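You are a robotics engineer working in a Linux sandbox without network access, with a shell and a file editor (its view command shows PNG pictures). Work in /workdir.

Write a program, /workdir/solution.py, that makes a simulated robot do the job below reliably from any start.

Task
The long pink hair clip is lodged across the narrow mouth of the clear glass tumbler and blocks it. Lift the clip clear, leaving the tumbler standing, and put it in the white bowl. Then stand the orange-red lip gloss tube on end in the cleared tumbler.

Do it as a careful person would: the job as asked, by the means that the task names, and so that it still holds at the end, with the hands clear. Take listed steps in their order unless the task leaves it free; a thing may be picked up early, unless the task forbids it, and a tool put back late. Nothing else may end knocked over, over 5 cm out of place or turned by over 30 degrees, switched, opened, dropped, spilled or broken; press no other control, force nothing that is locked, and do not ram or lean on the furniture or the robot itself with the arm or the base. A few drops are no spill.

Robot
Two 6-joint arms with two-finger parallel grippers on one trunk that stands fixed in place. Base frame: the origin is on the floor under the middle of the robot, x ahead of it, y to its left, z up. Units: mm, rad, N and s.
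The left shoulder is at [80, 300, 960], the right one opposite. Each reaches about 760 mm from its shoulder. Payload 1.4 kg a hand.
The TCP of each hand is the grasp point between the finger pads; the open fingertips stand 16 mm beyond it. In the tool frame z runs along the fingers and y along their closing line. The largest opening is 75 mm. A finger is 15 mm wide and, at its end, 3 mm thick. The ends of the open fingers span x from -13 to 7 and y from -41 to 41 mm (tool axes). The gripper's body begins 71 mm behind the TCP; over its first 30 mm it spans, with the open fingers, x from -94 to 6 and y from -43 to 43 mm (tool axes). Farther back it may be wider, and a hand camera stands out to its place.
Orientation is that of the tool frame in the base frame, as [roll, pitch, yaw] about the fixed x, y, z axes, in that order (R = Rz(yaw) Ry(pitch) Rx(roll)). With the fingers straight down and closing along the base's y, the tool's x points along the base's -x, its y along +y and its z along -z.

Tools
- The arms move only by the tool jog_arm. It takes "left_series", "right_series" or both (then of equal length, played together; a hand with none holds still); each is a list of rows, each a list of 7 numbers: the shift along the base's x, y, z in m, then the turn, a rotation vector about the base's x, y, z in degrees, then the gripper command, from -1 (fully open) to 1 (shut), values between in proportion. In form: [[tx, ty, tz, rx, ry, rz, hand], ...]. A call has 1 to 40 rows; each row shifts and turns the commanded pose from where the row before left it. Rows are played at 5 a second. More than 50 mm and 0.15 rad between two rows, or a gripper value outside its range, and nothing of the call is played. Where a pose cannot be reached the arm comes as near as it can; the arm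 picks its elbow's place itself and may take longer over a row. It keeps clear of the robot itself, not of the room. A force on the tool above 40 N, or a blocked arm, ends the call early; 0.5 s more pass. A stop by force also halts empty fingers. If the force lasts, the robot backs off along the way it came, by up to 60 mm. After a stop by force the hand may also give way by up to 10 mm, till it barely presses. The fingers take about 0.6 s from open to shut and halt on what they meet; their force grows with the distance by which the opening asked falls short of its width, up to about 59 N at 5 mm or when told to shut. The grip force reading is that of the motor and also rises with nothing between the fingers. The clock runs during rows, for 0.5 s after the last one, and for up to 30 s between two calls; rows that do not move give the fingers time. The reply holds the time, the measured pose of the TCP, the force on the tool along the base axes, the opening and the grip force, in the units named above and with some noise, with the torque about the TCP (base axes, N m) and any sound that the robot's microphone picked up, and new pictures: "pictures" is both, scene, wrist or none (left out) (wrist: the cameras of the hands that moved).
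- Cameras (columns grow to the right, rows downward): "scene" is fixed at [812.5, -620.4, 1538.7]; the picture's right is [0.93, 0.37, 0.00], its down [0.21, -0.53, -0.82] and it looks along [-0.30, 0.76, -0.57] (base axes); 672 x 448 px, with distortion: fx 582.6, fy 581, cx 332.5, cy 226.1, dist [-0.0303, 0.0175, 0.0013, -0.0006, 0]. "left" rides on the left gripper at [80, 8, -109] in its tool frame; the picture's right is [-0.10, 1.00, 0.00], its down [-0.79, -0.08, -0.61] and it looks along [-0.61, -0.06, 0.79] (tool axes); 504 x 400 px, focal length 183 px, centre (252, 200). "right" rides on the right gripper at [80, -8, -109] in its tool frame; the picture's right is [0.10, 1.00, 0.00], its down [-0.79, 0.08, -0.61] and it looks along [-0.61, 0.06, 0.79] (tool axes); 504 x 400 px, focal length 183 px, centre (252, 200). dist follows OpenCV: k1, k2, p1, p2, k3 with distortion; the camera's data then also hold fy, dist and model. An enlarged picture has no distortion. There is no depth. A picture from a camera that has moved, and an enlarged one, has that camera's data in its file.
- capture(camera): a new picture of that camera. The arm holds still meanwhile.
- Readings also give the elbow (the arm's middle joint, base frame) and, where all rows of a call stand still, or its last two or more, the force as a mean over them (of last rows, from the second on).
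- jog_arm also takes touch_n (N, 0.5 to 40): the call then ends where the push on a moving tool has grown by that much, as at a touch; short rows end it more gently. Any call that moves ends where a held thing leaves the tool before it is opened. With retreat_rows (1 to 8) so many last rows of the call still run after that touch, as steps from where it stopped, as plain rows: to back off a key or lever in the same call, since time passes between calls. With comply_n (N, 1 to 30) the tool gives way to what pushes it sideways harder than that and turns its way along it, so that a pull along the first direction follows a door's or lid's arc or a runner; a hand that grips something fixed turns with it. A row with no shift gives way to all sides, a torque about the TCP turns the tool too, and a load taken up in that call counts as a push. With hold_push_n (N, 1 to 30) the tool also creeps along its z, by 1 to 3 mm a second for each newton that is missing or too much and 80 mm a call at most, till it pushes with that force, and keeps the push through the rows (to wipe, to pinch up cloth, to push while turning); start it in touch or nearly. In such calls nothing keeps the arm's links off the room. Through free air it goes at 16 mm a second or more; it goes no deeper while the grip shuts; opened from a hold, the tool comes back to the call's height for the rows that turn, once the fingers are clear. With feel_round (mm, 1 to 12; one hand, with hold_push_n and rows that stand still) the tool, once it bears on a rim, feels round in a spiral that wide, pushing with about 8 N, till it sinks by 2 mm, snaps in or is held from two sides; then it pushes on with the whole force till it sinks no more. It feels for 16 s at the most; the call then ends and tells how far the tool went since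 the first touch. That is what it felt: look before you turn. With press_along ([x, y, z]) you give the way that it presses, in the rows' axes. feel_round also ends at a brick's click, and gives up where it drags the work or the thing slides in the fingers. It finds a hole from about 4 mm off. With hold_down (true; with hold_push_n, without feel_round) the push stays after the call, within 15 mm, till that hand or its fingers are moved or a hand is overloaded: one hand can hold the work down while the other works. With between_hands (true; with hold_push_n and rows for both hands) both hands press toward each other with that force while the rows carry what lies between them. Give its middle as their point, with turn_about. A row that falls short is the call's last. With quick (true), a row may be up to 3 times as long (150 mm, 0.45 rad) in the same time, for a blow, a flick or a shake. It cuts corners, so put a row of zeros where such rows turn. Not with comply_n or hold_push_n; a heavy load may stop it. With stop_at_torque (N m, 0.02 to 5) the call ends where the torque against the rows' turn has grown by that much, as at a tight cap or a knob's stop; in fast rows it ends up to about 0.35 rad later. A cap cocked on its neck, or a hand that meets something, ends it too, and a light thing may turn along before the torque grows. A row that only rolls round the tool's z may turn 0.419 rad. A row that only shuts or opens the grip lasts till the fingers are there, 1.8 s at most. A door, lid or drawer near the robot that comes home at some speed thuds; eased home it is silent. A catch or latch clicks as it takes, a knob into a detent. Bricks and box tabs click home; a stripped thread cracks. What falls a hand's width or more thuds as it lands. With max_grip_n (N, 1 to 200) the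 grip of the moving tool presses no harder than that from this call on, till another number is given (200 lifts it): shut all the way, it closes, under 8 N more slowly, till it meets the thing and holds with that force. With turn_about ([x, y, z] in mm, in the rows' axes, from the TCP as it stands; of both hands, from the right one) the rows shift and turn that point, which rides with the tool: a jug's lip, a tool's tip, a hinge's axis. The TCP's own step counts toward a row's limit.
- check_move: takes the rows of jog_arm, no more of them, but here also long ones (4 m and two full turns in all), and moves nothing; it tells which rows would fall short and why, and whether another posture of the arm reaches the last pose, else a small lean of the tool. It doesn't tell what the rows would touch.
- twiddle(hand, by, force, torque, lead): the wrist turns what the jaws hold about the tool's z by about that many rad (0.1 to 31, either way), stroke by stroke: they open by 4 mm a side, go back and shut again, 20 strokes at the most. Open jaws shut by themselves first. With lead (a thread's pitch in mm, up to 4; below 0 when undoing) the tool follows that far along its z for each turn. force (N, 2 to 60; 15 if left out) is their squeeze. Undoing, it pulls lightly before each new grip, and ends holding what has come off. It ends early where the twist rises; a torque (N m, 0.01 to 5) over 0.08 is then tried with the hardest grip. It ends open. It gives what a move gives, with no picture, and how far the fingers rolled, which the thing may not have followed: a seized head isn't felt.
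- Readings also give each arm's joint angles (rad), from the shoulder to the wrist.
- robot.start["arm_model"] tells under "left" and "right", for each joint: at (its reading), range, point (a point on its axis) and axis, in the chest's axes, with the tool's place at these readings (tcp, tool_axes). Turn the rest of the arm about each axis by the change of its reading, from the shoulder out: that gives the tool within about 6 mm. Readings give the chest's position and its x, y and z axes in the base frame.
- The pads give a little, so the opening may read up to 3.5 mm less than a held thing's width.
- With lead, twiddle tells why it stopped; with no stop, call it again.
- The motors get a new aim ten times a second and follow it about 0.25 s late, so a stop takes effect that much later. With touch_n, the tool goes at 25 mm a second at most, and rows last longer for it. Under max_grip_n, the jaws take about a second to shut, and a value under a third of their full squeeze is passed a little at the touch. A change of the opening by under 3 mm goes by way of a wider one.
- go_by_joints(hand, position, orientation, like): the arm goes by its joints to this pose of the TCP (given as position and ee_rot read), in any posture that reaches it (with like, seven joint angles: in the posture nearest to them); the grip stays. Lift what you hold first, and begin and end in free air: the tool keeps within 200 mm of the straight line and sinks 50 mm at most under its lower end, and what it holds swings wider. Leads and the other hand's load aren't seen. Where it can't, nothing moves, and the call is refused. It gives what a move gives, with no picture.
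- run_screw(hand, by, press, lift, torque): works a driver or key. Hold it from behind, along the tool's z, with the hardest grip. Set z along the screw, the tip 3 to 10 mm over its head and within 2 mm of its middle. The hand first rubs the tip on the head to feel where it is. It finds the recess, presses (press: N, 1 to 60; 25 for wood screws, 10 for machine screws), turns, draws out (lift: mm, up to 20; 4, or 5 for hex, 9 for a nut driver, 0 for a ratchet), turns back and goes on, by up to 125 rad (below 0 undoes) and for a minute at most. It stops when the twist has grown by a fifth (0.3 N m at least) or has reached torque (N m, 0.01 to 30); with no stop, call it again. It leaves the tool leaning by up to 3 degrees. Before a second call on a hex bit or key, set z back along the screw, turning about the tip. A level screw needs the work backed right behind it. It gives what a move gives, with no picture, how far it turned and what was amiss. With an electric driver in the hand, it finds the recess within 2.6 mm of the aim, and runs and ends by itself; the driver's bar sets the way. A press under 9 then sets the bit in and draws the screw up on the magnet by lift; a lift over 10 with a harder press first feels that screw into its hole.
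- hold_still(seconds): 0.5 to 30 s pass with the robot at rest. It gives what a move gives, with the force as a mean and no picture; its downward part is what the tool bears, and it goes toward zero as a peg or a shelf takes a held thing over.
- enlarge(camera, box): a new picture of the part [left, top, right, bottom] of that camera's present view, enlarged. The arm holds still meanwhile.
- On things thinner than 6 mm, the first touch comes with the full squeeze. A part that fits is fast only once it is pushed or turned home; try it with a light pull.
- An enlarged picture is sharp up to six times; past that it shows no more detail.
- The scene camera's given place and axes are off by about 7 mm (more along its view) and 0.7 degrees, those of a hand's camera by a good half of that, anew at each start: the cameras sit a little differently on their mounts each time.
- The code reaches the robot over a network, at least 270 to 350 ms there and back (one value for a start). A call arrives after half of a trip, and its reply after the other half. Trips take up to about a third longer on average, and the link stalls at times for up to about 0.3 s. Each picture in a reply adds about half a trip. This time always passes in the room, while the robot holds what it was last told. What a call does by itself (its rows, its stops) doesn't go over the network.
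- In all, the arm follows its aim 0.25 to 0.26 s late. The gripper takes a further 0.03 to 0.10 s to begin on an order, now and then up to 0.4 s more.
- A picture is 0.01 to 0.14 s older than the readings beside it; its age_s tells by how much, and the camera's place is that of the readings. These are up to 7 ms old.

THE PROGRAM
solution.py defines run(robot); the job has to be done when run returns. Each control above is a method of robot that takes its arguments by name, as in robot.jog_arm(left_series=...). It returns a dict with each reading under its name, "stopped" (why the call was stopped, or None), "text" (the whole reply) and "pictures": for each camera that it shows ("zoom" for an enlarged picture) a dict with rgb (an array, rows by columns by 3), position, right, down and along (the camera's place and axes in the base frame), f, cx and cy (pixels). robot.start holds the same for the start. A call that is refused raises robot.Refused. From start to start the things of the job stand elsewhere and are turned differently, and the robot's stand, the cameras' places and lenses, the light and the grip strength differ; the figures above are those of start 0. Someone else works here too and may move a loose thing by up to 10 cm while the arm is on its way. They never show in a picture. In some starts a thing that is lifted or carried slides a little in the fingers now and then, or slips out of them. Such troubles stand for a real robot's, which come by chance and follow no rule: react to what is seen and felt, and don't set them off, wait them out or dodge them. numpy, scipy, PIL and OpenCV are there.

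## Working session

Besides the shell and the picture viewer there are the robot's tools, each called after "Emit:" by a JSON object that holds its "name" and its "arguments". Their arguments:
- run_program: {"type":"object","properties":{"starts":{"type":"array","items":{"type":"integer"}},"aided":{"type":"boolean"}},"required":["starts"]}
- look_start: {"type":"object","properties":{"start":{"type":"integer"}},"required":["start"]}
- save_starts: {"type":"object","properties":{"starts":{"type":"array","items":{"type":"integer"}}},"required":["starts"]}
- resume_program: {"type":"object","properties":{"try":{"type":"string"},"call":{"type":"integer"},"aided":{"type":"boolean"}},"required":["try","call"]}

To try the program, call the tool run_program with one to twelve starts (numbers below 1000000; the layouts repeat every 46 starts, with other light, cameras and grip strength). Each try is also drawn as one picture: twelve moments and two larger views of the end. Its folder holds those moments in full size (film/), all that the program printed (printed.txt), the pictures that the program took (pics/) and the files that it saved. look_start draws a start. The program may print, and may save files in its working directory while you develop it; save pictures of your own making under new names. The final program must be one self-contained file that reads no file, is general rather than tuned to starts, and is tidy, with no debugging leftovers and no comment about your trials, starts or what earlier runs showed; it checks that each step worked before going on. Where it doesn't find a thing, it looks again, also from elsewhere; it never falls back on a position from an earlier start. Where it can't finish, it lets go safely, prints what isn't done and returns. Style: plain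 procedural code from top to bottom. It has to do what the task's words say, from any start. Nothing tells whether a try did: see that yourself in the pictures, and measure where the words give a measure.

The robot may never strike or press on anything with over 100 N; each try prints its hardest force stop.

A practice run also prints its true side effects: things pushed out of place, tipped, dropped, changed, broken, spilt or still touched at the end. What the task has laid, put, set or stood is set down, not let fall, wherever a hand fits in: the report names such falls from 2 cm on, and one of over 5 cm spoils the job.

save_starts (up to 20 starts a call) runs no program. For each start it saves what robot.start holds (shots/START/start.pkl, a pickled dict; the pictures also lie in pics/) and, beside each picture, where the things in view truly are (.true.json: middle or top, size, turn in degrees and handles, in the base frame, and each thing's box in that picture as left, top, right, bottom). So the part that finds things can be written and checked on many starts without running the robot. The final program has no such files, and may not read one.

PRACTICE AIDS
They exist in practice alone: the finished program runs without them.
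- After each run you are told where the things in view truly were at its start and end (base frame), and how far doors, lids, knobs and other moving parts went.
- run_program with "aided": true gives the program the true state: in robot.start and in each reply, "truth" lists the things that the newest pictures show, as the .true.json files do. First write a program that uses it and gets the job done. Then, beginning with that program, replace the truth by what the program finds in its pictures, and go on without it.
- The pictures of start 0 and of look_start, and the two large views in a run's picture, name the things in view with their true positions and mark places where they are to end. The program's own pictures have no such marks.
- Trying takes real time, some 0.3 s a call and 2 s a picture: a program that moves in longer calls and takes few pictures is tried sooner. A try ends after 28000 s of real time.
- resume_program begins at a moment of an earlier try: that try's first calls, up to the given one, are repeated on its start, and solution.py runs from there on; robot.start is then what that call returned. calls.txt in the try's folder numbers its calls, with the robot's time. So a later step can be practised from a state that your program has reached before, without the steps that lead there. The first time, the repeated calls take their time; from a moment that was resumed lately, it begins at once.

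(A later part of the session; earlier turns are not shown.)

```bash
cd /workdir && cat src/50_look.py src/55_find.py
```

```text
# ---------------------------------------------------------------- looking

def middle_of(job, name):
    return place(job["things"][name], MIDDLES[name])


def enlarged(job, source, camera, points, margin):
    """An enlarged picture round the points, with margin mm to spare; None if they are out of view."""
    if in_picture(camera, points).mean() < 0.2:
        return None
    pixels = np.clip(project(camera, points), 0, camera["size"])
    spare = margin * pixels_per_mm(camera, points.mean(0))
    half = camera["size"] * np.clip(((np.ptp(pixels, axis=0) / 2 + spare) / camera["size"]).max(),
                                    1 / 12, 0.499)
    centre = np.clip((pixels.min(0) + pixels.max(0)) / 2, half + 0.01, camera["size"] - half - 0.01)
    box = np.r_[centre - half, centre + half].tolist()
    return job["robot"].enlarge(camera=source, box=box)["pictures"]["zoom"]


def scene_view(job, points=None, margin=0.0):
    """A new view from the fixed camera: all of it, or the part round some points."""
    first = job["robot"].start["pictures"]["scene"]
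    pose = shifted(camera_pose(first), job["scene shift"])
    if points is None:
        picture = job["robot"].capture(camera="scene")["pictures"]["scene"]
    else:
        picture = enlarged(job, "scene", make_camera(first, pose), points, margin)
    return picture and make_view(picture, pose, job["greys"]["scene"])


def hand_view(job, hand, points=None, margin=0.0):
    """A new view from a hand's camera: all of it, or the part round some points."""
    pose = tool_pose(job, hand) @ job["mounts"][hand]
    if points is None:
        picture = job["robot"].capture(camera=hand)["pictures"][hand]
    else:
        camera = make_camera(job["robot"].start["pictures"][hand], pose)
        picture = enlarged(job, hand, camera, points, margin)
    return picture and make_view(picture, pose, job["greys"][hand])


def outline_of(name, pose):
    return place(pose, np.vstack(OUTLINES[name]))


def upright(name, pose):
    """The same thing stood straight, with its middle and its heading kept."""
    heading = np.degrees(np.arctan2(-pose[0, 1], pose[1, 1]))
    return make_pose(place(pose, MIDDLES[name]) - MIDDLES[name], turn("z", heading))


def support_of(name, pose):
    """Height of the level surface on which the thing stands upright; None if it lies or leans."""
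    levels = (COUNTER, COUNTER + (TUMBLER_HEIGHT if name == "clip" else 0))
    level = min(levels, key=lambda height: abs(height - pose[2, 3]))
    return level if lean(pose) < 11 and abs(level - pose[2, 3]) < 30 else None


def note_sighting(job, source, name, pose):
    """Keep a sighting of a standing thing, and work out anew how far off arms and fixed camera are."""
    middle = place(pose, MIDDLES[name])
    earlier = [sighting for sighting in job["sightings"] if sighting["name"] == name]
    seasoned = sum(sighting["source"] == source for sighting in job["sightings"])
    allowed = 14 if source == "scene" or seasoned > 1 else 30 if seasoned else 65
    if earlier and length(middle[:2] - job["sites"][earlier[-1]["site"]]) < allowed:
        site = earlier[-1]["site"]
    else:
        site = len(job["sites"])
        job["sites"].append(middle[:2])
    sighting = {"source": source, "name": name, "site": site, "level": support_of(name, pose)}
    if source == "scene":
        sighting["seen"] = middle - job["scene shift"]
    else:
        sighting.update(read=read_pose(job, source), seen=np.linalg.inv(tool_pose(job, source)) @ pose)
    job["sightings"].append(sighting)
    calibrate(job)


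def calibrate(job):
    """Fit the joints' offsets and the fixed camera's shift to all the sightings."""
    spread = np.r_[np.tile((0.8, 1.5, 1.5, 2, 2, 2.5), 2), 15, 15]

    def misfit(values):
        offsets, sites = dict(zip(SIDES, values[:12].reshape(2, 6))), values[14:].reshape(-1, 2)
        misses = [values[:14] / spread]
        for sighting in job["sightings"]:
            source, name, site = sighting["source"], sighting["name"], sites[sighting["site"]]
            if source == "scene":
                misses.append((sighting["seen"][:2] + values[12:14] - site) / 3.5)
                continue
            tool = with_offsets(source, sighting["read"], offsets[source])
            pose = tool @ sighting["seen"]
            middle = place(pose, MIDDLES[name])
            miss = middle - (*site, sighting["level"] + MIDDLES[name][2])
            ray = middle - place(tool, job["mounts"][source][:3, 3])
            miss = miss - 0.4 * ray * (miss @ ray) / (ray @ ray)
            doubt = np.radians({"clip": 3.5, "tube": 1.8}.get(name, 1.2))
            misses += [miss / (1.5 + 0.006 * length(ray)), pose[:2, 2] / doubt]
        return np.concatenate(misses)

    values = np.r_[job["offsets"]["left"], job["offsets"]["right"], job["scene shift"][:2],
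                   np.ravel(job["sites"])]
    miss = misfit(values)
    slope = np.column_stack([misfit(values + step) - miss for step in np.eye(len(values)) * 0.1]) / 0.1
    weight = np.ones(len(miss))
    for _ in range(5):
        change = np.linalg.lstsq(slope * weight[:, None], -miss * weight, rcond=None)[0]
        weight[14:] = (1 + ((miss + slope @ change)[14:] / 2.5) ** 2) ** -0.5
    values = values + change
    for name in job["things"]:
        sites = [sighting["site"] for sighting in job["sightings"] if sighting["name"] == name]
        drift = change[14:].reshape(-1, 2)[sites[-1]] if sites else change[12:14]
        job["things"][name] = shifted(job["things"][name], (*drift, 0))
    job["offsets"] = dict(zip(SIDES, values[:12].reshape(2, 6)))
    job["scene shift"], job["sites"] = np.r_[values[12:14], 0], list(values[14:].reshape(-1, 2))


def accept(job, source, name, pose, learn=True):
    """Take a pose seen by a camera as the place of the thing."""
    if support_of(name, pose) is not None and not in_vessel(job, name, pose):
        if learn and source == "scene":
            unshifted = shifted(pose, -job["scene shift"])
            note_sighting(job, source, name, pose)
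            pose = shifted(unshifted, job["scene shift"])
        elif learn:
            in_tool = np.linalg.inv(tool_pose(job, source)) @ pose
            note_sighting(job, source, name, pose)
            pose = tool_pose(job, source) @ in_tool
        pose = upright(name, pose)
    job["things"][name] = pose
    debug_thing(job, source, name)  # DEBUG


def in_vessel(job, name, pose):
    """The name of the vessel that holds the clip or the tube at this pose, if any."""
    if name in SOLIDS:
        points = place(pose, SOLIDS[name])
        for vessel, radius, height in (("bowl", BOWL_RADIUS - 22, BOWL_HEIGHT - 3),
                                       ("tumbler", TUMBLER_RADIUS - 3, TUMBLER_HEIGHT - 30)):
            if (vessel in job["things"] and points[:, 2].min() < job["things"][vessel][2, 3] + height
                    and length(points.mean(0)[:2] - job["things"][vessel][:2, 3]) < radius):
                return vessel
    return None


# ---------------------------------------------------------------- finding

FAIR_FIT = {"clip": 0.55, "tube": 0.6, "bowl": 0.45, "tumbler": 0.33}


def view_from(job, source, points=None, margin=0.0):
    if source == "scene":
        return scene_view(job, points, margin)
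    return hand_view(job, source, points, margin)


def fit_of(job, source, name, slack, learn=True):
    """Look for a thing within slack mm of where it is thought to be, and take over a fair fit."""
    pose = job["things"][name]
    level = support_of(name, pose) if not in_vessel(job, name, pose) else None
    wide = max(3.0, slack / 2)
    if source != "scene":
        spread = (wide, wide, min(wide, 12), *((4, 4, 10) if learn or level is None else (2, 2, 3)))
    elif level is None:
        spread = (wide, wide, 1, 4, 4, 10)
    else:
        pose, spread = shifted(pose, UP * (level - pose[2, 3])), (wide, wide, 0.1, 0.3, 0.3, 20)
    view = view_from(job, source, outline_of(name, pose), slack + 8)
    if view is None:
        return 0.0
    pose, quality = match(view, name, [pose], slack, spread)
    if quality >= FAIR_FIT[name]:
        accept(job, source, name, pose, learn)
    return quality


def look(job, source, name, slack, learn=True):
    """Whether a camera shows the thing within slack mm of where it was thought to be."""
    return fit_of(job, source, name, slack, learn) >= FAIR_FIT[name]


def attitudes(job, name, view, pixel):
    """Ways in which a thing seen at a pixel may rest, as height of the support, pitch and roll."""
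    ways = {"clip": [(TUMBLER_HEIGHT, 0, 0), (0, 0, 0), (0, 0, 92), (0, 0, -105)],
            "tube": [(0, 0, 0), (0, 90, 0)]}[name]
    for vessel, floor, pitch in (("bowl", BOWL_FLOOR + 6, 25), ("tumbler", TUMBLER_FLOOR, 62)):
        if vessel in job["things"]:
            axis = job["things"][vessel][:2, 3]
            if length(back_project(view, pixel, COUNTER + floor + 35)[:2] - axis) < 50:
                if name == "clip":
                    ways += [(floor, *way) for way in grid((-pitch, pitch), (0, 90, -90, 180))]
                else:
                    ways = [(floor, 0, 0), (floor, 85 - pitch, 0)] + ways
    return ways


def foot_first(view, pose):
    """A lying tube's pose, turned end for end if its beige foot shows at the other end."""
    turned = pose @ make_pose((0, 0, TUBE_LENGTH + TUBE_FOOT), turn("x", 180))
    feet = [project(view, place(each, grid((-4, 4), (-4, 4), (5, 9, 13)))) for each in (pose, turned)]
    beige = [np.median(sample(view["saturation"], foot)) for foot in feet]
    return pose if beige[0] >= beige[1] else turned


def identify(job, view, name, spot, height_spread):
    """The pose of a thing that shows at a spot, however it rests there, and how well it fits."""
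    middle = np.array(MIDDLES[name])
    if name not in SOLIDS:
        tipping = 0.3 * height_spread
        return match(view, name, [make_pose(spot - middle)], 125 if name == "tumbler" else 30,
                     (60, 60, height_spread, tipping, tipping, 20))
    pixel, best = project(view, spot), (None, 0.0)
    for floor, pitch, roll in attitudes(job, name, view, pixel):
        rotation = turn("XY", (pitch, roll))
        height = COUNTER + floor - ((SOLIDS[name] - middle) @ rotation[2]).min()
        headings = [0] if name == "tube" and pitch == 0 else range(0, 360, 30)
        guesses = [make_pose(back_project(view, pixel, height) - each @ middle, each)
                   for each in (turn("z", heading) @ rotation for heading in headings)]
        tipping = 8 if pitch or roll else 0.3 * height_spread
        spread = (20, 20, height_spread, tipping, tipping, 20)
        pose, quality = match(view, name, guesses, 75, spread)
        if name == "tube" and pitch == 90:
            pose, quality = match(view, name, [foot_first(view, pose)], 15, spread)
        if quality > best[1] + 0.05:
            best = (pose, quality)
        if quality > 0.8:
            break
    return best


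def search(job, source, name):
    """Search all that a camera shows for a thing. True if it is found."""
    if name == "tumbler":
        known = [job["things"][each][:2, 3] for each in ("tumbler", "clip") if each in job["things"]]
        spots = [np.r_[spot, COUNTER + MIDDLES[name][2]] for spot in known]
    elif name == "bowl":
        spots = pale_round_spots(view_from(job, source))
    else:
        spots = coloured_spots(view_from(job, source), name, COUNTER + 60)[:3]
    for spot in spots:
        view = view_from(job, source, spot[None], 165 if name == "tumbler" else 85)
        if view is not None:
            pose, quality = identify(job, view, name, spot, 0.5 if source == "scene" else 12)
            if quality >= FAIR_FIT[name]:
                accept(job, source, name, pose)
                return True
    return False


def take_viewpoint(job, hand, point, distance=190):
    """Bring a hand's camera to look down on a point, past what the hand holds. False if it can't."""
    asides = (-0.5, 0.5) if job["held"][hand] else (0,)
    heading, tilt, away, aside = grid(np.arange(-40, 41, 20), np.arange(0, 61, 5),
                                      distance + np.arange(0, 481, 20), asides).T
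    rotation = pointing(bearing(hand, point) + heading, tilt)
    sight = np.column_stack([np.full(len(aside), -0.25), aside, np.ones(len(aside))])
    sight = job["mounts"][hand][:3, 3] + sight * (away / length(sight))[:, None]
    poses = make_pose(point - (rotation @ sight[..., None])[..., 0], rotation)
    cost = (posture_cost(job, hand, poses) + away / 120 + abs(tilt - 30) / 40 + abs(heading) / 60
            + shortfall(poses[:, 2, 3], COUNTER + 175, COUNTER + 150))
    fine = np.isfinite(cost)
    cost[fine] += 3 * shortfall(free_room(job, hand, poses[fine]), 45, 20)
    return bool(np.isfinite(cost.min())) and travel(job, hand, poses[cost.argmin()])


def find(job, name):
    """Find a thing with the fixed camera or else, from several places, with a hand's."""
    if search(job, "scene", name):
        return
    last_seen = [middle_of(job, each) for each in (name, "clip") if each in job["things"]][:1]
    for point in last_seen + list(grid([640], (220, 0, -200, 400), [COUNTER + 50])):
        hand = "left" if point[1] > -60 else "right"
        if take_viewpoint(job, hand, point, 290):
            if search(job, hand, name) or search(job, "scene", name):
                return
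    raise RuntimeError(f"the {name} is nowhere to be seen")


def inspect(job, hand, name):
    """Take a close look at a thing with the hand that is to work on it."""
    for _ in range(3):
        before = middle_of(job, name)
        take_viewpoint(job, hand, before)
        seasoned = any(sighting["source"] == hand for sighting in job["sightings"])
        if look(job, hand, name, 28 if seasoned else 55):
            return
        if not search(job, hand, name):
            find(job, name)
        elif length(middle_of(job, name) - before) < 60:
            return
    raise RuntimeError(f"the {hand} hand's camera does not make out the {name}")


def look_under_clip(job, source):
    """If the clip lies at the height of the tumbler's rim, see just where that is under it."""
    clip = job["things"]["clip"]
    if support_of("clip", clip) != COUNTER + TUMBLER_HEIGHT:
        return False
    centred = job["things"]["tumbler"] = shifted(clip, -UP * TUMBLER_HEIGHT)
    view = view_from(job, source, outline_of("tumbler", centred), 20)
    if view is not None:
        view["covered"] = silhouette(view, OUTLINES["clip"], clip)
        pose, quality = match(view, "tumbler", [centred], 10, (5, 5, 0.5, 1, 1, 3))
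        if quality >= FAIR_FIT["tumbler"]:
            job["things"]["tumbler"][:2, 3] = place(pose, MIDDLES["tumbler"])[:2]
    debug_thing(job, source, "tumbler")  # DEBUG
    return True


def calibrate_mount(job, hand):
    """Measure where a hand's camera sits, from its view of the empty fingers."""
    for tilt in (5, 15, -5):
        job["opening"][hand] = 46.0
        travel(job, hand, make_pose((420, 300 * SIDES[hand], COUNTER + 200), pointing(0, tilt)))
        tool, opening = tool_pose(job, hand), job["reading"][hand + "_grip_width"]
        view = hand_view(job, hand, place(tool, finger_pair(finger((15.5, -25)), opening)), 10)
        mount, quality = match_fingers(view, tool, opening)
        debug(job, "mount", hand, mount[:3, 3], quality)  # DEBUG
        if quality > 0.5:
            job["mounts"][hand] = mount
            break
    job["ready"].add(hand)


def still_there(job, hand, name):
    """Whether a vessel is seen to stand where it did, while a hand waits above it."""
    def shift_seen(source, slack):
        before = job["things"][name]
        if not look(job, source, name, slack, learn=False):
            return None
        shift = length(job["things"][name][:2, 3] - before[:2, 3])
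        if source != hand and shift < 12:
            job["things"][name] = before
        return shift

    for source, slack in ((hand, 14), ("scene", 14), ("scene", 125), (OTHER[hand], 25)):
        if source == OTHER[hand] and take_viewpoint(job, source, middle_of(job, name), 330):
            for landmark in set(job["things"]) - {name}:
                if not in_vessel(job, landmark, job["things"][landmark]):
                    look(job, source, landmark, 55)
        shift = shift_seen(source, slack)
        if shift is not None:
            return shift < 12
    return False
```

```bash
cd /workdir && cat src/60_plan.py; cat brief.sh; ls runs | tail -12
```

```text
# ---------------------------------------------------------------- planning

APPROACH = 78.0


def straddle(name, around, pitch, skew, flip, along, bite):
    """Tool poses in a thing's frame with a finger on each side of it, and its width between them.

    The fingers come from the side given by around, lean along the thing by pitch, stand askew to
    it by skew, meet it at the place along its length and reach past its middle line by bite.
    """
    frame = turn("YZ", np.column_stack([around, skew]))
    rotation = turn("x", pitch[:, None]) @ pointing(90 + flip, 0)
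    overhang = -(rotation[:, 2] @ finger([15.5]).T).min(1)
    position = np.outer(along, (0, 1, 0)) + frame[..., 2] * (overhang - bite)[:, None]
    lengthwise = make_pose(MIDDLES[name]) if name == "clip" else make_pose(rotation=turn("x", 90))
    poses = lengthwise @ make_pose(position, frame @ rotation)
    x, y, z = np.moveaxis(place(np.linalg.inv(poses), SOLIDS[name]), -1, 0)
    between = np.where((x < 12) & (z < 20) & (x > z - 45), y, 0)
    low, high = between.min(1), between.max(1)
    return shifted(poses, poses[:, :3, 1] * ((low + high) / 2)[:, None]), high - low


def clip_grips():
    """Grips on the clip. They reach well past its plate: held by its combs alone, it falls open."""
    def plate_edge(around):
        return np.maximum(14 * np.cos(np.radians(around)) - 11 * abs(np.sin(np.radians(around))), 0)

    common = (np.arange(-85, 86, 10), (0, 180), (-22, -11, 0, 11, 22))
    from_above = grid(np.arange(-52.5, 53, 7.5), np.arange(-21, 22, 7), (14, 9), *common)
    at_full_stretch = grid((-60, -52.5, 52.5, 60), (-7, 0, 7), [5], *common)
    on_the_counter = grid([0], [0], [-1], *common)
    from_elsewhere = grid((70, 90, 110, 160, 180, 200, 250, 270, 290), [0], (8, 14), *common)
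    options = np.vstack([from_above, at_full_stretch, on_the_counter, from_elsewhere])
    around, skew, past, pitch, flip, along = options.T
    squared = np.where(around <= 60, 0, np.round(around / 90) * 90)
    # Pads that meet the plate's edge and the top of the clasp wedge the clip instead of squaring it.
    wedging = np.interp(around - squared, (-45, -30, 45, 55), (1, 0, 0, 1))
    poses, width = straddle("clip", around, pitch, skew, flip, along, plate_edge(around) + past)
    holds, _ = straddle("clip", squared, pitch, 0 * skew, flip, along, plate_edge(squared) + past)
    cost = (((around - squared) / 22) ** 2 + (skew / 12) ** 2 + (along / 16) ** 2 + (pitch / 70) ** 6
            + (14 - past) / 3.5 + 3 * (around > 60) + 5 * wedging)
    return {"pose": poses, "hold": holds, "cost": cost, "least width": np.where(past > 0, 17.5, 14),
            "opening": width + 22 - np.minimum(abs(around - squared), 45) / 4}


def tube_grips():
    """Grips on the tube, best near its top, so that the fingers stay above the tumbler's rim."""
    options = grid(np.arange(0, 360, 10), np.arange(-60, 61, 5), [0], (0, 180), (65, 90, 98), (9, 17))
    poses, width = straddle("tube", *options.T)
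    pitch, along, bite = options[:, (1, 4, 5)].T
    return {"pose": poses, "hold": poses, "opening": width + 26, "least width": width - 8,
            "cost": (98 - along) / 30 + (17 - bite) / 5 + abs(pitch + 35) / 60}


def way_out(poses):
    """The direction in which open fingers leave a thing: back and up, between their pads."""
    x, z = np.minimum(poses[..., 2, 0], 0), np.minimum(poses[..., 2, 2] - 0.6, -0.1)
    way = poses[..., :3, 0] * x[..., None] + poses[..., :3, 2] * z[..., None]
    return way / length(way)[..., None]


def hoist_for(job, name, pose):
    """How far a thing has to rise from this pose to be clear of what is round it."""
    vessel = in_vessel(job, name, pose)
    if vessel is None:
        return 35.0
    return middle_of(job, vessel)[2] + 22 - place(pose, SOLIDS[name])[:, 2].min()


def station_cost(job, hand, name, poses, openings, hoists, base):
    """Base plus the cost of taking or leaving a thing with the tool at each of these poses."""
    openings, hoists, cost = (np.broadcast_to(each, poses.shape[:-2]).astype(float)
                              for each in (openings, hoists, base))

    def on_the_way(some):
        raised = shifted(poses[some], np.outer(hoists[some], UP))
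        backed = shifted(poses[some], APPROACH * way_out(poses[some]))
        return (strain(hand, raised) + posture_cost(job, hand, backed)) / 2

    def fingers(some):
        points = place(poses[some], finger_pair(FINGER_POINTS, openings[some]))
        barred = through_a_wall(job, np.stack(np.split(points, 2, -2))).any(0)
        return (7 * shortfall(gap(job, points, (name, "counter")), 8, -1.2)
                + shortfall(points[..., 2].min(-1) - COUNTER, 3, 0) + np.where(barred, np.inf, 0))

    for extra in (lambda some: posture_cost(job, hand, poses[some]), on_the_way, fingers):
        left = np.argwhere(np.isfinite(cost))
        for some in np.array_split(left, len(left) // 3000 + 1):
            cost[tuple(some.T)] += extra(tuple(some.T))
    return cost


def turned_round(poses, name, spots, step):
    """The poses with their middles over each of the spots, turned about the vertical in steps."""
    centred = shifted(poses, -place(poses, MIDDLES[name]) * (1, 1, 0))
    frames = make_pose(np.asarray(spots)[:, None] * (1, 1, 0),
                       turn("z", np.arange(0, 360, step)[:, None]))
    return (frames.reshape(-1, 4, 4) @ centred[:, None]).reshape(-1, 4, 4)


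def bowl_rests():
    """Poses of the clip slanting into a bowl at the origin, one end over the rim, or just above that."""
    (radii, heights), half = WALLS["bowl"][0].T, WALLS["bowl"][1]
    rests = []
    for slant, roll in grid((-40, -31, -22, -12, 12, 22, 31, 40), (-90, -60, -30, -15, 0, 15, 30, 60, 90)):
        rotation = turn("XY", (slant, roll))
        offsets = grid(np.arange(-8, 9, 2), [8 * np.sign(slant)], [0])
        points = (SOLIDS["clip"] - MIDDLES["clip"]) @ rotation.T + offsets[:, None]
        radius = length(points[..., :2])
        under = np.where(radius < BOWL_RADIUS + 2, np.interp(radius + half, radii, heights) + half, 0)
        needed = (under - points[..., 2]).max(1)
        middle = offsets[needed.argmin()] + UP * needed.min()
        rests += [make_pose(middle + UP * above - rotation @ MIDDLES["clip"], rotation)
                  for above in (0, 7, 14)]
    return np.array(rests)


def final_poses(job, name):
    """Poses in which the clip may be left in the bowl, or the tube in the tumbler, with costs."""
    vessel = job["things"][GOALS[name]][:3, 3]
    if name == "tube":
        rests = make_pose(UP * TUMBLER_FLOOR)[None]
    else:
        rests = bowl_rests()
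    poses = (make_pose(vessel, turn("z", np.arange(0, 360, 10)[:, None])) @ rests[:, None])
    poses = poses.reshape(-1, 4, 4)
    height = place(poses, MIDDLES[name])[:, 2]
    fall = height - height.min()
    return poses, fall / 5 + np.maximum(fall - 17, 0) + 2 * abs(poses[:, 2, 0])


def hoists_for(job, name, poses):
    return np.array([hoist_for(job, name, pose) for pose in poses])


def plan_transfer(job, name, start, targets, target_costs):
    """The cheapest hand, grip and target for carrying a thing from one pose to one of several."""
    grips, hoists, best = job["grips"][name], hoists_for(job, name, targets), {"cost": np.inf}
    for hand in SIDES:
        taking = station_cost(job, hand, name, start @ grips["pose"], grips["opening"],
                              hoist_for(job, name, start), grips["cost"])
        order = np.argsort(taking)[:np.isfinite(taking).sum()]
        order = order[np.sort(np.unique(grips["hold"][order].round(2), True, axis=0)[1])]
        for some in np.array_split(order, len(order) // 20 + 1):
            base = taking[some, None] + target_costs
            total = station_cost(job, hand, name, targets @ grips["hold"][some, None], 44, hoists,
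                                 np.where(base < best["cost"], base, np.inf))
            if total.min(initial=np.inf) < best["cost"]:
                row, column = np.unravel_index(total.argmin(), total.shape)
                best = {key: values[some[row]] for key, values in grips.items()}
                best.update(cost=total.min(), hand=hand, target=targets[column])
    return best


def counter_poses(job, name, start, anyhow=False):
    """Poses in which a thing may be left on bare counter for a new grip, with costs."""
    spots = grid(np.arange(560, 690, 32), np.arange(-160, 360, 40), [COUNTER])
    view = scene_view(job)
    pixels = project(view, spots[:, None] + grid(np.arange(-40, 41, 10), np.arange(-40, 41, 10), [0]))
    bare = (sample(view["saturation"], pixels) < 0.2) & (abs(sample(view["value"], pixels) - 1) < 0.5)
    tips = grid((0, -20, 20), (0, -45, 45, -90, 90)) if name == "clip" else grid((0, 90), (0,))
    ways = np.concatenate([make_pose(rotation=turn("XY", tips if anyhow else [(0, 0)])), [start]])
    ways = ways[:len(ways) - (support_of(name, start) is not None)]
    ways = shifted(ways, np.outer(COUNTER - place(ways, SOLIDS[name])[..., 2].min(-1), UP))
    poses = turned_round(ways, name, spots, 20)
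    costs = np.tile(np.repeat(5 * (1 - bare.mean(1)) + length(spots - start[:3, 3]) / 250, 18), len(ways))
    costs += 3 * shortfall(gap(job, place(poses, SOLIDS[name]), (name, "counter")), 70, 25)
    return poses[np.isfinite(costs)], costs[np.isfinite(costs)]


def onward_costs(job, name, poses):
    """About what it costs to carry a thing to its vessel from each of these poses on the counter."""
    grips = {key: values[::7 if name == "tube" else 59] for key, values in job["grips"][name].items()}
    finals, final_costs = (each[::1 if name == "tube" else 7] for each in final_poses(job, name))
    least = np.full(len(poses), np.inf)
    for hand in SIDES:
        leaving = station_cost(job, hand, name, finals @ grips["hold"][:, None], 44,
                               hoists_for(job, name, finals), final_costs).min(1) + grips["cost"]
        for index in np.flatnonzero(np.isfinite(leaving)):
            base = np.where(leaving[index] < least, leaving[index], np.inf)
            least = np.minimum(least, station_cost(job, hand, name, poses @ grips["pose"][index],
                                                   grips["opening"][index], 35, base))
    return least


def plan_move(job, name):
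    """How to get a thing into its vessel: at once or, where that is out of reach, by way of the counter."""
    start = job["things"][name]
    plan = dict(plan_transfer(job, name, start, *final_poses(job, name)), vessel=GOALS[name])
    if plan["cost"] > (3.5 if name == "tube" else 25):
        poses, costs = counter_poses(job, name, start)
        costs = costs + onward_costs(job, name, poses) + 2.5
        if np.isfinite(costs.min()):
            some = np.argsort(costs)[:min(400, np.isfinite(costs).sum())]
            relay = plan_transfer(job, name, start, poses[some], costs[some])
            if relay["cost"] < plan["cost"]:
                plan = dict(relay, vessel=None, places=(poses[some], costs[some]))
    if not np.isfinite(plan["cost"]):
        plan["hand"] = min(SIDES, key=lambda hand: length(start[:3, 3] - arm_base(hand)))
        return plan  # DEBUG
    debug_plan(job, name, plan)  # DEBUG
    return plan


# usage: brief.sh run start...
r=$1; shift
for s in "$@"; do echo == $s; grep -E "PLAN|closed|held|] down|pink|before closing" runs/${r}_start$s/debug.txt | sed -E 's/ at \[[^]]*\]//; s/ +/ /g; s/\[ /[/g' | cut -c1-140; done
010_start13
010_start15
010_start24
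010_start27
010_start32
010_start38
011_start12
011_start13
011_start16
011_start27
011_start29
011_start38
```

```bash
cd /workdir && bash brief.sh 011 16 29 27; for s in 16 29 27 13; do echo "-- $s"; cat runs/011_start$s/printed.txt | cut -c1-200; done; cat dev/dbg.py
```

```text
== 16
[18 31s] PLAN clip left bowl 28.35 open 47 [10. 0. 21.] tilt 63 side 60 bend 29 | tilt 63 side -25 bend 29 [708. -16. 867.] [25. 31.]
[28 57s] before closing 11 lean 0.0 err [-3.7 -0. -1.1] true tilt 0 foot 912.0 dyaw -1 off goal [1.9 -0.3 2. ] [-0. -0.7 -0.1]
[29 59s] closed 36.20 21.80
[33 64s] held 14 0.78 w 36.20 moved [0.2 1. -0.9] [1.1 -0.2 -0.8] lean 1.9 err [-1.6 -1.1 0.9] true tilt 1 foot 944.0 dyaw -1
[37 72s] held 18 0.65 w 36.20 moved [0.5 -0.1 0.2] [0.9 0.5 -0.4] lean 68.1 err [-0.6 -4.7 -0.1] true tilt 66 foot 915.0 dyaw -3
[41 78s] held 22 0.65 w 36.20 moved [-0.1 -0.1 -0.1] [1.1 0.1 -0.4] lean 90.1 err [-4. 0.2 0.1] true tilt 87 foot 899.0 dyaw -7
[45 83s] held 26 0.68 w 36.20 moved [0.3 0. -0.6] [-0.6 0.4 0.2] lean 68.0 err [0.1 -4.3 1.6] true tilt 66 foot 921.0 dyaw -4
[49 89s] held 30 0.71 w 36.20 moved [-0.2 0. 0.3] [0.6 -0.6 -0.2] lean 89.7 err [-3.9 0.8 0.4] true tilt 86 foot 910.0 dyaw -6
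[53 95s] held 34 0.65 w 36.20 moved [0.1 0. 0.2] [-0.1 -0.1 -0.2] lean 68.2 err [-1.3 -4.2 1.7] true tilt 65 foot 916.0 dyaw -5
[57 100s] held 38 0.76 w 36.20 moved [-0.2 0. 0.5] [-0.8 1.1 0.3] lean 47.4 err [1.1 -5.5 1.3] true tilt 45 foot 926.0 dyaw -2
[67 114s] down 39 lean 42.1 err [-4.3 -3.6 0.1] true tilt 40 foot 858.0 dyaw -2 off goal [1.4 -2. 17.7] [-0.4 -0.8 -0.1]
[75 123s] pink share 0.59 lean 42.1 err [1.8 -4.3 37.1] true tilt 116 foot 819.0 dyaw 107
[76 123s] PLAN tube right None 4.40 open 53 [1. 1. 98.] tilt 65 side 0 bend 37 | tilt 65 side 0 bend 49 [624. -160. 820.] [0. 0.]
[82 136s] PLAN tube right None 4.74 open 54 [1. 1. 98.] tilt 70 side 0 bend 41 | tilt 70 side 0 bend 95 [560. -40. 820.] [0. 0.]
[91 150s] before closing 46 lean 0.0 err [0.7 0.9 1. ] true tilt 0 foot 820.0 off goal [1. -0.1 0.1] [-0. -0.3 0.1]
[92 152s] closed 25.50 26.40
[96 158s] held 49 0.94 w 25.50 moved [-0.8 0. 0.3] [0. 0. 0.] lean 0.7 err [1.5 0.4 2.1] true tilt 1 foot 851.0
[99 166s] held 52 0.84 w 25.50 moved [0.5 -0.4 -3.7] [0. 0. 0.] lean 0.6 err [-3.5 -1.6 0.5] true tilt 1 foot 895.0
[100 166s] held 53 0.76 w 25.50 moved [0. 0. -0.2] [-0. 0.4 0. ] lean 0.3 err [-3.8 -1.9 0.5] true tilt 1 foot 895.0
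[111 180s] down 54 lean 0.8 err [-2.9 -3.8 0.5] true tilt 2 foot 820.0 off goal [2.2 -0.1 0.6] [0.3 -0.8 0.1]
[120 192s] PLAN tube right None 4.17 open 54 [0. 2. 98.] tilt 55 side 0 bend 47 | tilt 55 side 0 bend 51 [560. 40. 820.] [0. 0.]
[123 195s] PLAN tube right None 4.37 open 52 [1. 2. 98.] tilt 55 side 0 bend 58 | tilt 55 side 0 bend 45 [560. 80. 820.] [0. 0.]
[131 209s] before closing 60 lean 0.0 err [-0.9 3.3 0.2] true tilt 0 foot 820.0 off goal [0.5 -0.8 -0.5] [0.3 0. -0.2]
[132 212s] closed 26.20 28.00
[136 217s] held 63 0.99 w 26.20 moved [-0.6 -0.2 0.1] [0. 0. 0.] lean 0.6 err [-0.3 3.2 1.5] true tilt 1 foot 851.0
[139 223s] held 66 0.98 w 26.20 moved [0.2 -0.4 0.2] [0. 0. 0.] lean 2.1 err [2.7 0.1 0.6] true tilt 3 foot 895.0
[140 223s] held 67 0.34 w 26.20 moved [0. 0. 0.] [0. 0. 0.] lean 2.1 err [2.7 0.1 0.6] true tilt 3 foot 895.0
[153 240s] down 68 lean 0.5 err [4.6 -0.9 0.8] true tilt 0 foot 820.0 off goal [1.1 0.7 0.8] [0.3 -0.4 -0.1]
[162 251s] PLAN tube right None 5.07 open 54 [-1. 1. 98.] tilt 75 side 0 bend 58 | tilt 75 side 0 bend 33 [592. 200. 820.] [0. 0.]
[165 254s] PLAN tube right None 5.08 open 54 [-0. 1. 98.] tilt 75 side 0 bend 79 | tilt 75 side 0 bend 33 [592. 200. 820.] [0. 0.]
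[174 270s] before closing 74 lean 0.0 err [2.2 0.1 1.3] true tilt 0 foot 820.0 off goal [1.2 0.4 1.6] [0.2 -0.3 -0.1]
[175 272s] closed 26.70 29.00
[179 278s] held 77 0.89 w 26.70 moved [-0.2 1.1 -0.6] [0. 0. 0.] lean 0.6 err [1. 0.5 2. ] true tilt 1 foot 852.0
[182 283s] held 80 0.84 w 26.40 moved [0. 0.2 -1. ] [0. 0. 0.] lean 2.3 err [3.1 -2. 2.3] true tilt 2 foot 901.0
[183 283s] held 81 0.57 w 26.40 moved [0. 0. 0.] [0. 0. 0.] lean 2.3 err [3.1 -2. 2.3] true tilt 2 foot 901.0
[192 295s] down 82 lean 0.5 err [2.1 -0.6 3. ] true tilt 0 foot 820.0 off goal [0.6 0.1 3. ] [0.2 -0.4 -0.2]
[201 307s] PLAN tube left tumbler 3.92 open 54 [1. -0. 98.] tilt 85 side 0 bend 68 | tilt 85 side 0 bend 37 [773. 122. 832.] [0. 0.]
[206 322s] PLAN tube left tumbler 3.07 open 53 [1. 1. 98.] tilt 80 side 0 bend 94 | tilt 80 side 0 bend 37 [771. 122. 832.] [0. 0.]
[213 334s] before closing 89 lean 0.0 err [-0.9 6.2 -1.2] true tilt 0 foot 820.0 off goal [1.1 0.5 0.8] [-0.3 -0.1 0. ]
[214 336s] closed 26.40 28.10
[218 341s] held 92 0.96 w 26.50 moved [-0. 0.4 0.2] [0. 0. 0.] lean 0.5 err [-0.4 5.8 0.2] true tilt 1 foot 852.0
[222 351s] held 96 0.95 w 26.50 moved [0. -0.2 0.6] [0. 0. 0.] lean 1.9 err [6.6 6.5 1.6] true tilt 2 foot 974.0
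[223 351s] held 97 0.00 w 26.50 moved [0. 0. 0.] [0. 0. 0.] lean 1.9 err [6.6 5.5 0.6] true tilt 2 foot 974.0
[238 371s] down 98 lean 0.4 err [0.6 5.3 -1.4] true tilt 1 foot 832.0 off goal [0.6 -0. -1.2] [0. -0.4 -0.1]
== 29
[14 10s] PLAN clip left bowl 3.92 open 41 [1. -0. 9.] tilt 38 side 30 bend 40 | tilt 47 side 0 bend 45 [589. 13. 849.] [0. 22.]
[21 29s] PLAN clip left bowl 3.23 open 41 [1. -0. 9.] tilt 38 side 30 bend 46 | tilt 47 side 0 bend 55 [594. -2. 851.] [0. 22.]
[28 43s] before closing 14 lean 0.0 err [-7.3 -12.6 -1.9] true tilt 0 foot 912.0 dyaw -0 off goal [-0.5 -0.4 -0.2] [0.1 -0.1 0.1]
[29 45s] closed 22.70 26.70
[32 49s] held 17 0.44 w 22.50 moved [1.8 -0. -0.2] [0. -3.8 -2.4] lean 29.7 err [-12.4 -14. 3.4] true tilt 4 foot 946.0 dyaw 0
[36 57s] held 21 0.55 w 22.40 moved [-0.1 1.4 -0.3] [0. -0. -1.6] lean 21.8 err [-11.4 -13. 7.5] true tilt 27 foot 909.0 dyaw 9
[55 79s] down 22 lean 22.8 err [-12.9 -13.9 5.5] true tilt 19 foot 836.0 dyaw 7 off goal [1.9 -1.4 1. ] [-0.3 -0.7 -0.1]
[64 89s] pink share 0.38 lean 22.8 err [-3.1 -10.8 8.5] true tilt 31 foot 824.0 dyaw 13
[65 89s] PLAN tube right None 5.20 open 52 [1. 0. 98.] tilt 75 side 0 bend 38 | tilt 75 side 0 bend 72 [560. -120. 820.] [0. 0.]
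[71 103s] PLAN tube right None 4.28 open 52 [1. 0. 98.] tilt 75 side 0 bend 36 | tilt 75 side 0 bend 46 [624. 120. 820.] [0. 0.]
[79 116s] before closing 29 lean 0.0 err [18.6 -8.1 0.3] true tilt 0 foot 820.0 off goal [1.3 -0.5 0.4] [0. -0.3 -0.2]
[80 118s] closed 25.70 26.50
[84 123s] held 32 0.81 w 25.70 moved [-0.4 -0.3 -0.8] [0. 0. 0.] lean 0.3 err [17. -8.6 2.9] true tilt 1 foot 851.0
[87 130s] held 35 0.92 w 25.70 moved [0.1 -0.2 -1.7] [0. 0. 0.] lean 1.9 err [15.9 -6.4 3.9] true tilt 2 foot 905.0
[88 130s] held 36 0.62 w 25.70 moved [0. 0. 0.] [0. 0. 0.] lean 1.9 err [15.9 -6.4 3.9] true tilt 2 foot 905.0
[97 142s] down 37 lean 0.7 err [17.3 -5.8 3.2] true tilt 1 foot 820.0 off goal [1.6 0.7 3.3] [0.3 -0.6 -0.1]
[108 156s] PLAN tube right None 6.09 open 52 [1. 0. 98.] tilt 75 side 0 bend 41 | tilt 75 side 0 bend 26 [624. 160. 820.] [0. 0.]
[111 159s] PLAN tube left tumbler 4.16 open 52 [0. -1. 90.] tilt 80 side 0 bend 65 | tilt 80 side 0 bend 84 [658. 318. 832.] [0. 0.]
[114 163s] PLAN tube right None 6.30 open 52 [1. 0. 98.] tilt 75 side 0 bend 40 | tilt 75 side 0 bend 26 [624. 160. 820.] [0. 0.]
[117 166s] PLAN tube right None 6.23 open 52 [1. 0. 98.] tilt 75 side 0 bend 40 | tilt 75 side 0 bend 26 [624. 160. 820.] [0. 0.]
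[125 179s] before closing 45 lean 0.0 err [24.3 -4.1 2.1] true tilt 0 foot 820.0 off goal [0.1 1.3 0.5] [0.2 -0.3 0.1]
[126 182s] closed 25.40 26.40
[130 187s] held 48 0.95 w 25.40 moved [0.4 0.4 -0.8] [0. 0. 0.] lean 0.1 err [23. -5.2 2.7] true tilt 0 foot 858.0
[133 192s] held 51 0.89 w 25.40 moved [0.1 0.1 -1.4] [0. 0. 0.] lean 2.7 err [18.9 -4.4 2.5] true tilt 3 foot 910.0
[134 192s] held 52 0.73 w 25.40 moved [-0. 0. 0.] [-0. -0.1 0. ] lean 2.8 err [18.9 -4.4 2.5] true tilt 3 foot 910.0
[137 196s] held 55 0.91 w 25.40 moved [0.1 -0.3 -0.4] [0. 0. 0.] lean 2.7 err [18.2 -4.1 3.7] true tilt 3 foot 850.0
[138 196s] held 56 0.17 w 25.40 moved [0. 0. 0.] [0. 0. 0.] lean 2.7 err [18.2 -4.1 3.7] true tilt 3 foot 850.0
[148 208s] down 57 lean 0.6 err [21.5 -4.5 2.8] true tilt 1 foot 820.0 off goal [0.9 1. 2.9] [0.4 -0.5 -0. ]
[156 219s] PLAN tube left tumbler 0.36 open 52 [0. -1. 98.] tilt 75 side 0 bend 62 | tilt 75 side 0 bend 79 [660. 319. 832.] [0. 0.]
[161 232s] PLAN tube left tumbler 0.00 open 53 [2. 1. 98.] tilt 55 side -0 bend 60 | tilt 55 side -0 bend 60 [650. 306. 831.] [0. 0.]
[168 242s] before closing 64 lean 0.0 err [-6.7 -4. 0.1] true tilt 0 foot 820.0 off goal [-0.3 -0.8 -0.8] [0.1 -0.1 -0.1]
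[169 245s] closed 25.40 26.70
[173 250s] held 67 0.97 w 25.40 moved [0.5 -0.7 -0.4] [0. 0. 0.] lean 0.6 err [-6.7 -6. 0.9] true tilt 1 foot 853.0
[177 257s] held 71 0.96 w 25.40 moved [-0. 0.1 -1.2] [0. 0. 0.] lean 1.3 err [-4.7 -3.9 2.6] true tilt 1 foot 972.0
[178 257s] held 72 0.54 w 25.40 moved [0. 0. 0.] [0. 0. 0.] lean 1.3 err [-4.7 -3.9 2.6] true tilt 1 foot 972.0
[194 277s] down 73 lean 0.6 err [-7.5 -6.3 -0. ] true tilt 0 foot 832.0 off goal [0.7 0.5 -1.8] [0.1 -0.5 0.2]
== 27
[9 5s] PLAN clip left bowl 11.46 open 42 [3. -0. 14.] tilt 63 side -37 bend 26 | tilt 43 side 0 bend 45 [588. 2. 857.] [0. 12.]
[16 21s] PLAN clip left bowl 11.10 open 44 [3. -0. 11.] tilt 63 side -30 bend 30 | tilt 43 side 0 bend 48 [582. 2. 857.] [0. 12.]
[24 36s] PLAN clip left bowl 10.75 open 59 [1. 10. 5.] tilt 68 side -7 bend 23 | tilt 34 side 0 bend 37 [578. 3. 857.] [0. 31.]
[29 46s] PLAN clip left bowl 10.10 open 50 [1. 10. 7.] tilt 69 side -15 bend 26 | tilt 34 side 0 bend 37 [578. 1. 854.] [0. 31.]
[37 58s] before closing 17 lean 0.0 err [-0.8 -3.3 2.1] true tilt 0 foot 912.0 dyaw 2 off goal [0.6 -0.3 0.5] [0.1 -0.3 0.1]
[38 61s] closed 21.20 21.00
[43 66s] held 20 0.42 w 21.20 moved [16.4 -0.9 -22.8] [0.1 10.3 -1.2] lean 17.4 err [-28.5 -13.8 -2.1] true tilt 2 foot 954.0 dyaw 1
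[47 74s] held 24 0.25 w 21.20 moved [0. 0. 0.] [0. 0. 0.] lean 32.2 err [-25.2 10. 12.8] true tilt 29 foot 885.0 dyaw 8
[60 93s] held 27 0.41 w 20.70 moved [-4.8 -0.6 -0.3] [-0.8 -27.2 3.4] lean 5.5 err [-20.8 7.7 14. ] true tilt 18 foot 881.0 dyaw 1
[66 102s] held 32 0.42 w 20.70 moved [-7.8 -0. 2.4] [1. -7.4 3.2] lean 7.5 err [-10.2 4.9 18.1] true tilt 27 foot 946.0 dyaw -1
[70 109s] held 36 0.25 w 20.70 moved [0. 0. 0.] [0. 0. 0.] lean 11.6 err [-11.3 -0.1 20.9] true tilt 32 foot 881.0 dyaw -1
[77 118s] down 37 lean 11.4 err [-10.8 -0.7 19.9] true tilt 31 foot 824.0 dyaw -1 off goal [0.7 -1.5 11.3] [-0.1 -0.6 0.1]
[85 128s] pink share 0.30 lean 11.4 err [-12. -0.2 19.9] true tilt 30 foot 824.0 dyaw -2
[86 128s] PLAN tube right None 4.37 open 54 [1. 1. 98.] tilt 75 side 0 bend 30 | tilt 75 side 0 bend 82 [656. -120. 820.] [0. 0.]
[92 141s] PLAN tube right None 4.52 open 54 [1. 0. 98.] tilt 75 side -0 bend 38 | tilt 75 side -0 bend 33 [624. 160. 820.] [0. 0.]
[102 156s] before closing 44 lean 0.0 err [-3.8 1.1 -0. ] true tilt 0 foot 820.0 off goal [0.5 -0.7 -0.8] [-0.1 -0. 0.1]
[103 159s] closed 25.50 26.40
[115 174s] PLAN tube right None 4.43 open 52 [1. 0. 98.] tilt 75 side 0 bend 44 | tilt 75 side 0 bend 46 [624. 120. 820.] [0. 0.]
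[118 177s] PLAN tube right None 4.35 open 52 [1. 0. 98.] tilt 70 side 0 bend 36 | tilt 70 side 0 bend 38 [624. 120. 820.] [0. 0.]
[125 187s] before closing 50 lean 0.0 err [-5.1 4. -1. ] true tilt 0 foot 820.0 off goal [1. -0.7 0.7] [0.1 -0.4 0.2]
[126 190s] closed 24.80 26.90
[130 194s] held 53 0.91 w 24.80 moved [-0.6 0.6 -0.3] [0. 0. 0.] lean 1.0 err [-5.1 5.9 1. ] true tilt 2 foot 848.0
[133 201s] held 56 0.98 w 24.80 moved [-0. -0.1 -0.3] [0. 0. 0.] lean 0.9 err [-6.7 8.5 1.3] true tilt 1 foot 894.0
[134 201s] held 57 0.65 w 24.80 moved [0. 0. 0.] [0. 0. 0.] lean 0.9 err [-6.7 8.5 1.3] true tilt 1 foot 894.0
[145 214s] down 58 lean 0.3 err [-8.4 6.6 0. ] true tilt 1 foot 820.0 off goal [0.3 0.4 0. ] [0.2 -0.3 -0.1]
[153 224s] PLAN tube left tumbler 2.63 open 54 [0. -1. 98.] tilt 80 side 0 bend 45 | tilt 80 side 0 bend 50 [770. 270. 833.] [0. 0.]
[158 238s] PLAN tube left tumbler 0.67 open 52 [0. -1. 98.] tilt 75 side 0 bend 59 | tilt 75 side 0 bend 42 [775. 270. 831.] [0. 0.]
[168 253s] before closing 65 lean 0.0 err [-0.2 -6.9 -1.7] true tilt 0 foot 820.0 off goal [-0.7 -0.3 -2.3] [-0. 0.5 0.1]
[169 256s] closed 25.30 26.60
[173 261s] held 68 0.84 w 25.30 moved [-0.8 -0.8 0.3] [0. 0. 0.] lean 0.5 err [-0.1 -8. -0.4] true tilt 0 foot 855.0
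[177 266s] held 72 0.97 w 25.30 moved [0.1 0.1 0.6] [0. 0. 0.] lean 5.1 err [3.8 -1.3 -1.3] true tilt 5 foot 991.0
[178 266s] held 73 0.14 w 25.30 moved [0. 0. 0.] [0. 0. 0.] lean 5.1 err [3.8 -1.3 -1.3] true tilt 5 foot 991.0
[182 271s] held 77 0.86 w 25.30 moved [-0.1 0. 0. ] [0. 0. 0.] lean 1.5 err [4.4 0.8 -0.5] true tilt 2 foot 953.0
[183 271s] held 78 0.27 w 25.30 moved [0. 0. 0.] [0. 0. 0.] lean 1.5 err [4.4 0.8 -0.5] true tilt 2 foot 953.0
[197 288s] down 79 lean 0.7 err [5.2 -0.2 -1.1] true tilt 1 foot 832.0 off goal [1.5 -0.1 -0.5] [-0. -0.7 0.1]
-- 16
The hair clip lies in the bowl and the lip gloss tube stands in the tumbler.
-- 29
The hair clip lies in the bowl and the lip gloss tube stands in the tumbler.
-- 27
The left arm was stopped: stopped in row 1 (left hand): the arm was blocked (hand on something outside); the commanded pose is now the measured one
The bowl is not seen where it stood; looking for it.
The right arm was stopped: stopped in row 1 (right hand): the held thing left the tool; the commanded pose is now the measured one
The tube has slipped out of the fingers.
The hair clip lies in the bowl and the lip gloss tube stands in the tumbler.
-- 13
The bowl is not seen where it stood; looking for it.
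The hair clip lies in the bowl and the lip gloss tube stands in the tumbler.


import pickle, time, types
DBG = {"ims": [], "n": 0, "save": True, "truth": {}, "calls": 0, "log": [], "t": 0}
np.set_printoptions(suppress=True, linewidth=200, precision=1)
TRUE_NAMES = {'clip': 'banana hair clip', 'tube': 'lip gloss tube', 'bowl': 'mixing dish', 'tumbler': 'tumbler'}
TRUE_MID = {'clip': 9.5, 'tube': 30, 'bowl': 23, 'tumbler': 46}
def debug(job, *a):
    line = "[%d %.0fs] " % (DBG["calls"], DBG["t"]) + " ".join("%.2f" % x if isinstance(x, float) else str(x) for x in a)
    if DBG["save"]: open("debug.txt", "a").write(line + "\n")
    else: print(line)
def debug_match(view, name, pose, pixels, quality, parts=None):
    im = np.ascontiguousarray(np.asarray(view["rgb"])[..., ::-1]).copy()
    cs = cv2.findContours(silhouette(view, parts or OUTLINES[name], pose), cv2.RETR_EXTERNAL, cv2.CHAIN_APPROX_NONE)[0]
    cv2.drawContours(im, cs, -1, (0, 255, 0), 1)
    for u, v in pixels: cv2.circle(im, (int(round(u)), int(round(v))), 1, (255, 0, 0), -1)
    if im.shape[1] < 600: im = im[::-1, ::-1].copy()
    else: im = cv2.resize(im, (504, 336), interpolation=cv2.INTER_AREA)
    DBG["n"] += 1; DBG["q"] = quality
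    cv2.putText(im, "%d c%d %s %.2f" % (DBG["n"], DBG["calls"], name, quality), (4, 28), 0, 1.0, (0, 255, 255), 2)
    if DBG["save"]:
        cv2.imwrite("fit_%03d.jpg" % DBG["n"], im)
        if quality < FAIR_FIT.get(name, 0): debug(None, "   poor fit", DBG["n"], name, float(quality))
    else: DBG["ims"].append(im)
def debug_robot(robot):
    def note(name, k, r):
        DBG["t"] = r.get("time_s", DBG["t"])
        DBG["now"] = {t["name"]: t for t in r.get("truth", [])}
        DBG["truth"].update(DBG["now"])
        DBG["log"].append((DBG["calls"], name, k, {a: b for a, b in r.items() if a != "pictures"}))
        pickle.dump(DBG["log"], open("log.pkl", "wb"))
    def wrap(name):
        def call(**k):
            r = getattr(robot, name)(**k); DBG["calls"] += 1; note(name, k, r); return r
        return call
    note("start", {}, robot.start)
    global match
    inner = match
    def logged(view, name, guesses, slack, spread, *more):
        out = inner(view, name, guesses, slack, spread, *more)
        DBG.setdefault("matches", []).append(dict(n=DBG["n"], call=DBG["calls"], pose=view["pose"], name=name, guesses=guesses, slack=slack, spread=spread, more=more, out=out))
        pickle.dump(DBG["matches"], open("matches.pkl", "wb"))
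        return out
    match = logged
    return types.SimpleNamespace(start=robot.start, Refused=robot.Refused, **{n: wrap(n) for n in ("jog_arm", "capture", "enlarge", "hold_still", "go_by_joints", "check_move")})
def debug_error(name, pose):
    t = DBG.get("now", {}).get(TRUE_NAMES[name])
    s = "at %s lean %.1f" % (place(pose, (0, 0, TRUE_MID[name])).round(), lean(pose))
    if t:
        s += " err %s true tilt %s foot %s" % (place(pose, (0, 0, TRUE_MID[name])) - t["centre"], t["tilt"], t["foot_top_z"][0])
        if name == "clip": s += " dyaw %.0f" % ((np.degrees(np.arctan2(pose[1, 0], pose[0, 0])) - t["yaw"] + 180) % 360 - 180)
    return s
def debug_thing(job, source, name):
    debug(job, "fit", DBG["n"], source, name, float(DBG["q"]), debug_error(name, job["things"][name]))
def debug_held(job, hand, old, quality):
    name, new = job["held"][hand]
    debug(job, "held", DBG["n"], float(quality), "w", job["reading"][hand + "_grip_width"], "moved", place(new, MIDDLES[name]) - place(old, MIDDLES[name]), difference(old, new)[1], debug_error(name, tool_pose(job, hand) @ new))
def debug_truth(job, name, text, hand=None, goal=None):
    if not DBG["truth"]: return
    pose = job["things"].get(name)
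    if pose is None: pose = tool_pose(job, hand) @ job["held"][hand][1]
    v = scene_view(job, outline_of(name, pose), 30)
    if v: debug_match(v, name, pose, [], 9)
    debug(job, text, DBG["n"], debug_error(name, pose), *(("off goal", *difference(goal, tool_pose(job, hand))) if hand else ()))
def debug_plan(job, name, p):
    def desc(P): return 'tilt %.0f side %.0f bend %.0f' % (np.degrees(np.arccos(-P[2, 2])), np.degrees(np.arcsin(P[2, 1])), joints_for(p["hand"], P)[2])
    g = p["pose"]
    debug(job, "PLAN", name, p["hand"], p["vessel"], float(p["cost"]), "open %.0f" % p["opening"], g[:3, 3].round(), desc(job["things"][name] @ g), "|", desc(p["target"] @ p["hold"]), p["target"][:3, 3].round(), np.degrees(np.arcsin(p['target'][2, :2])).round())
```

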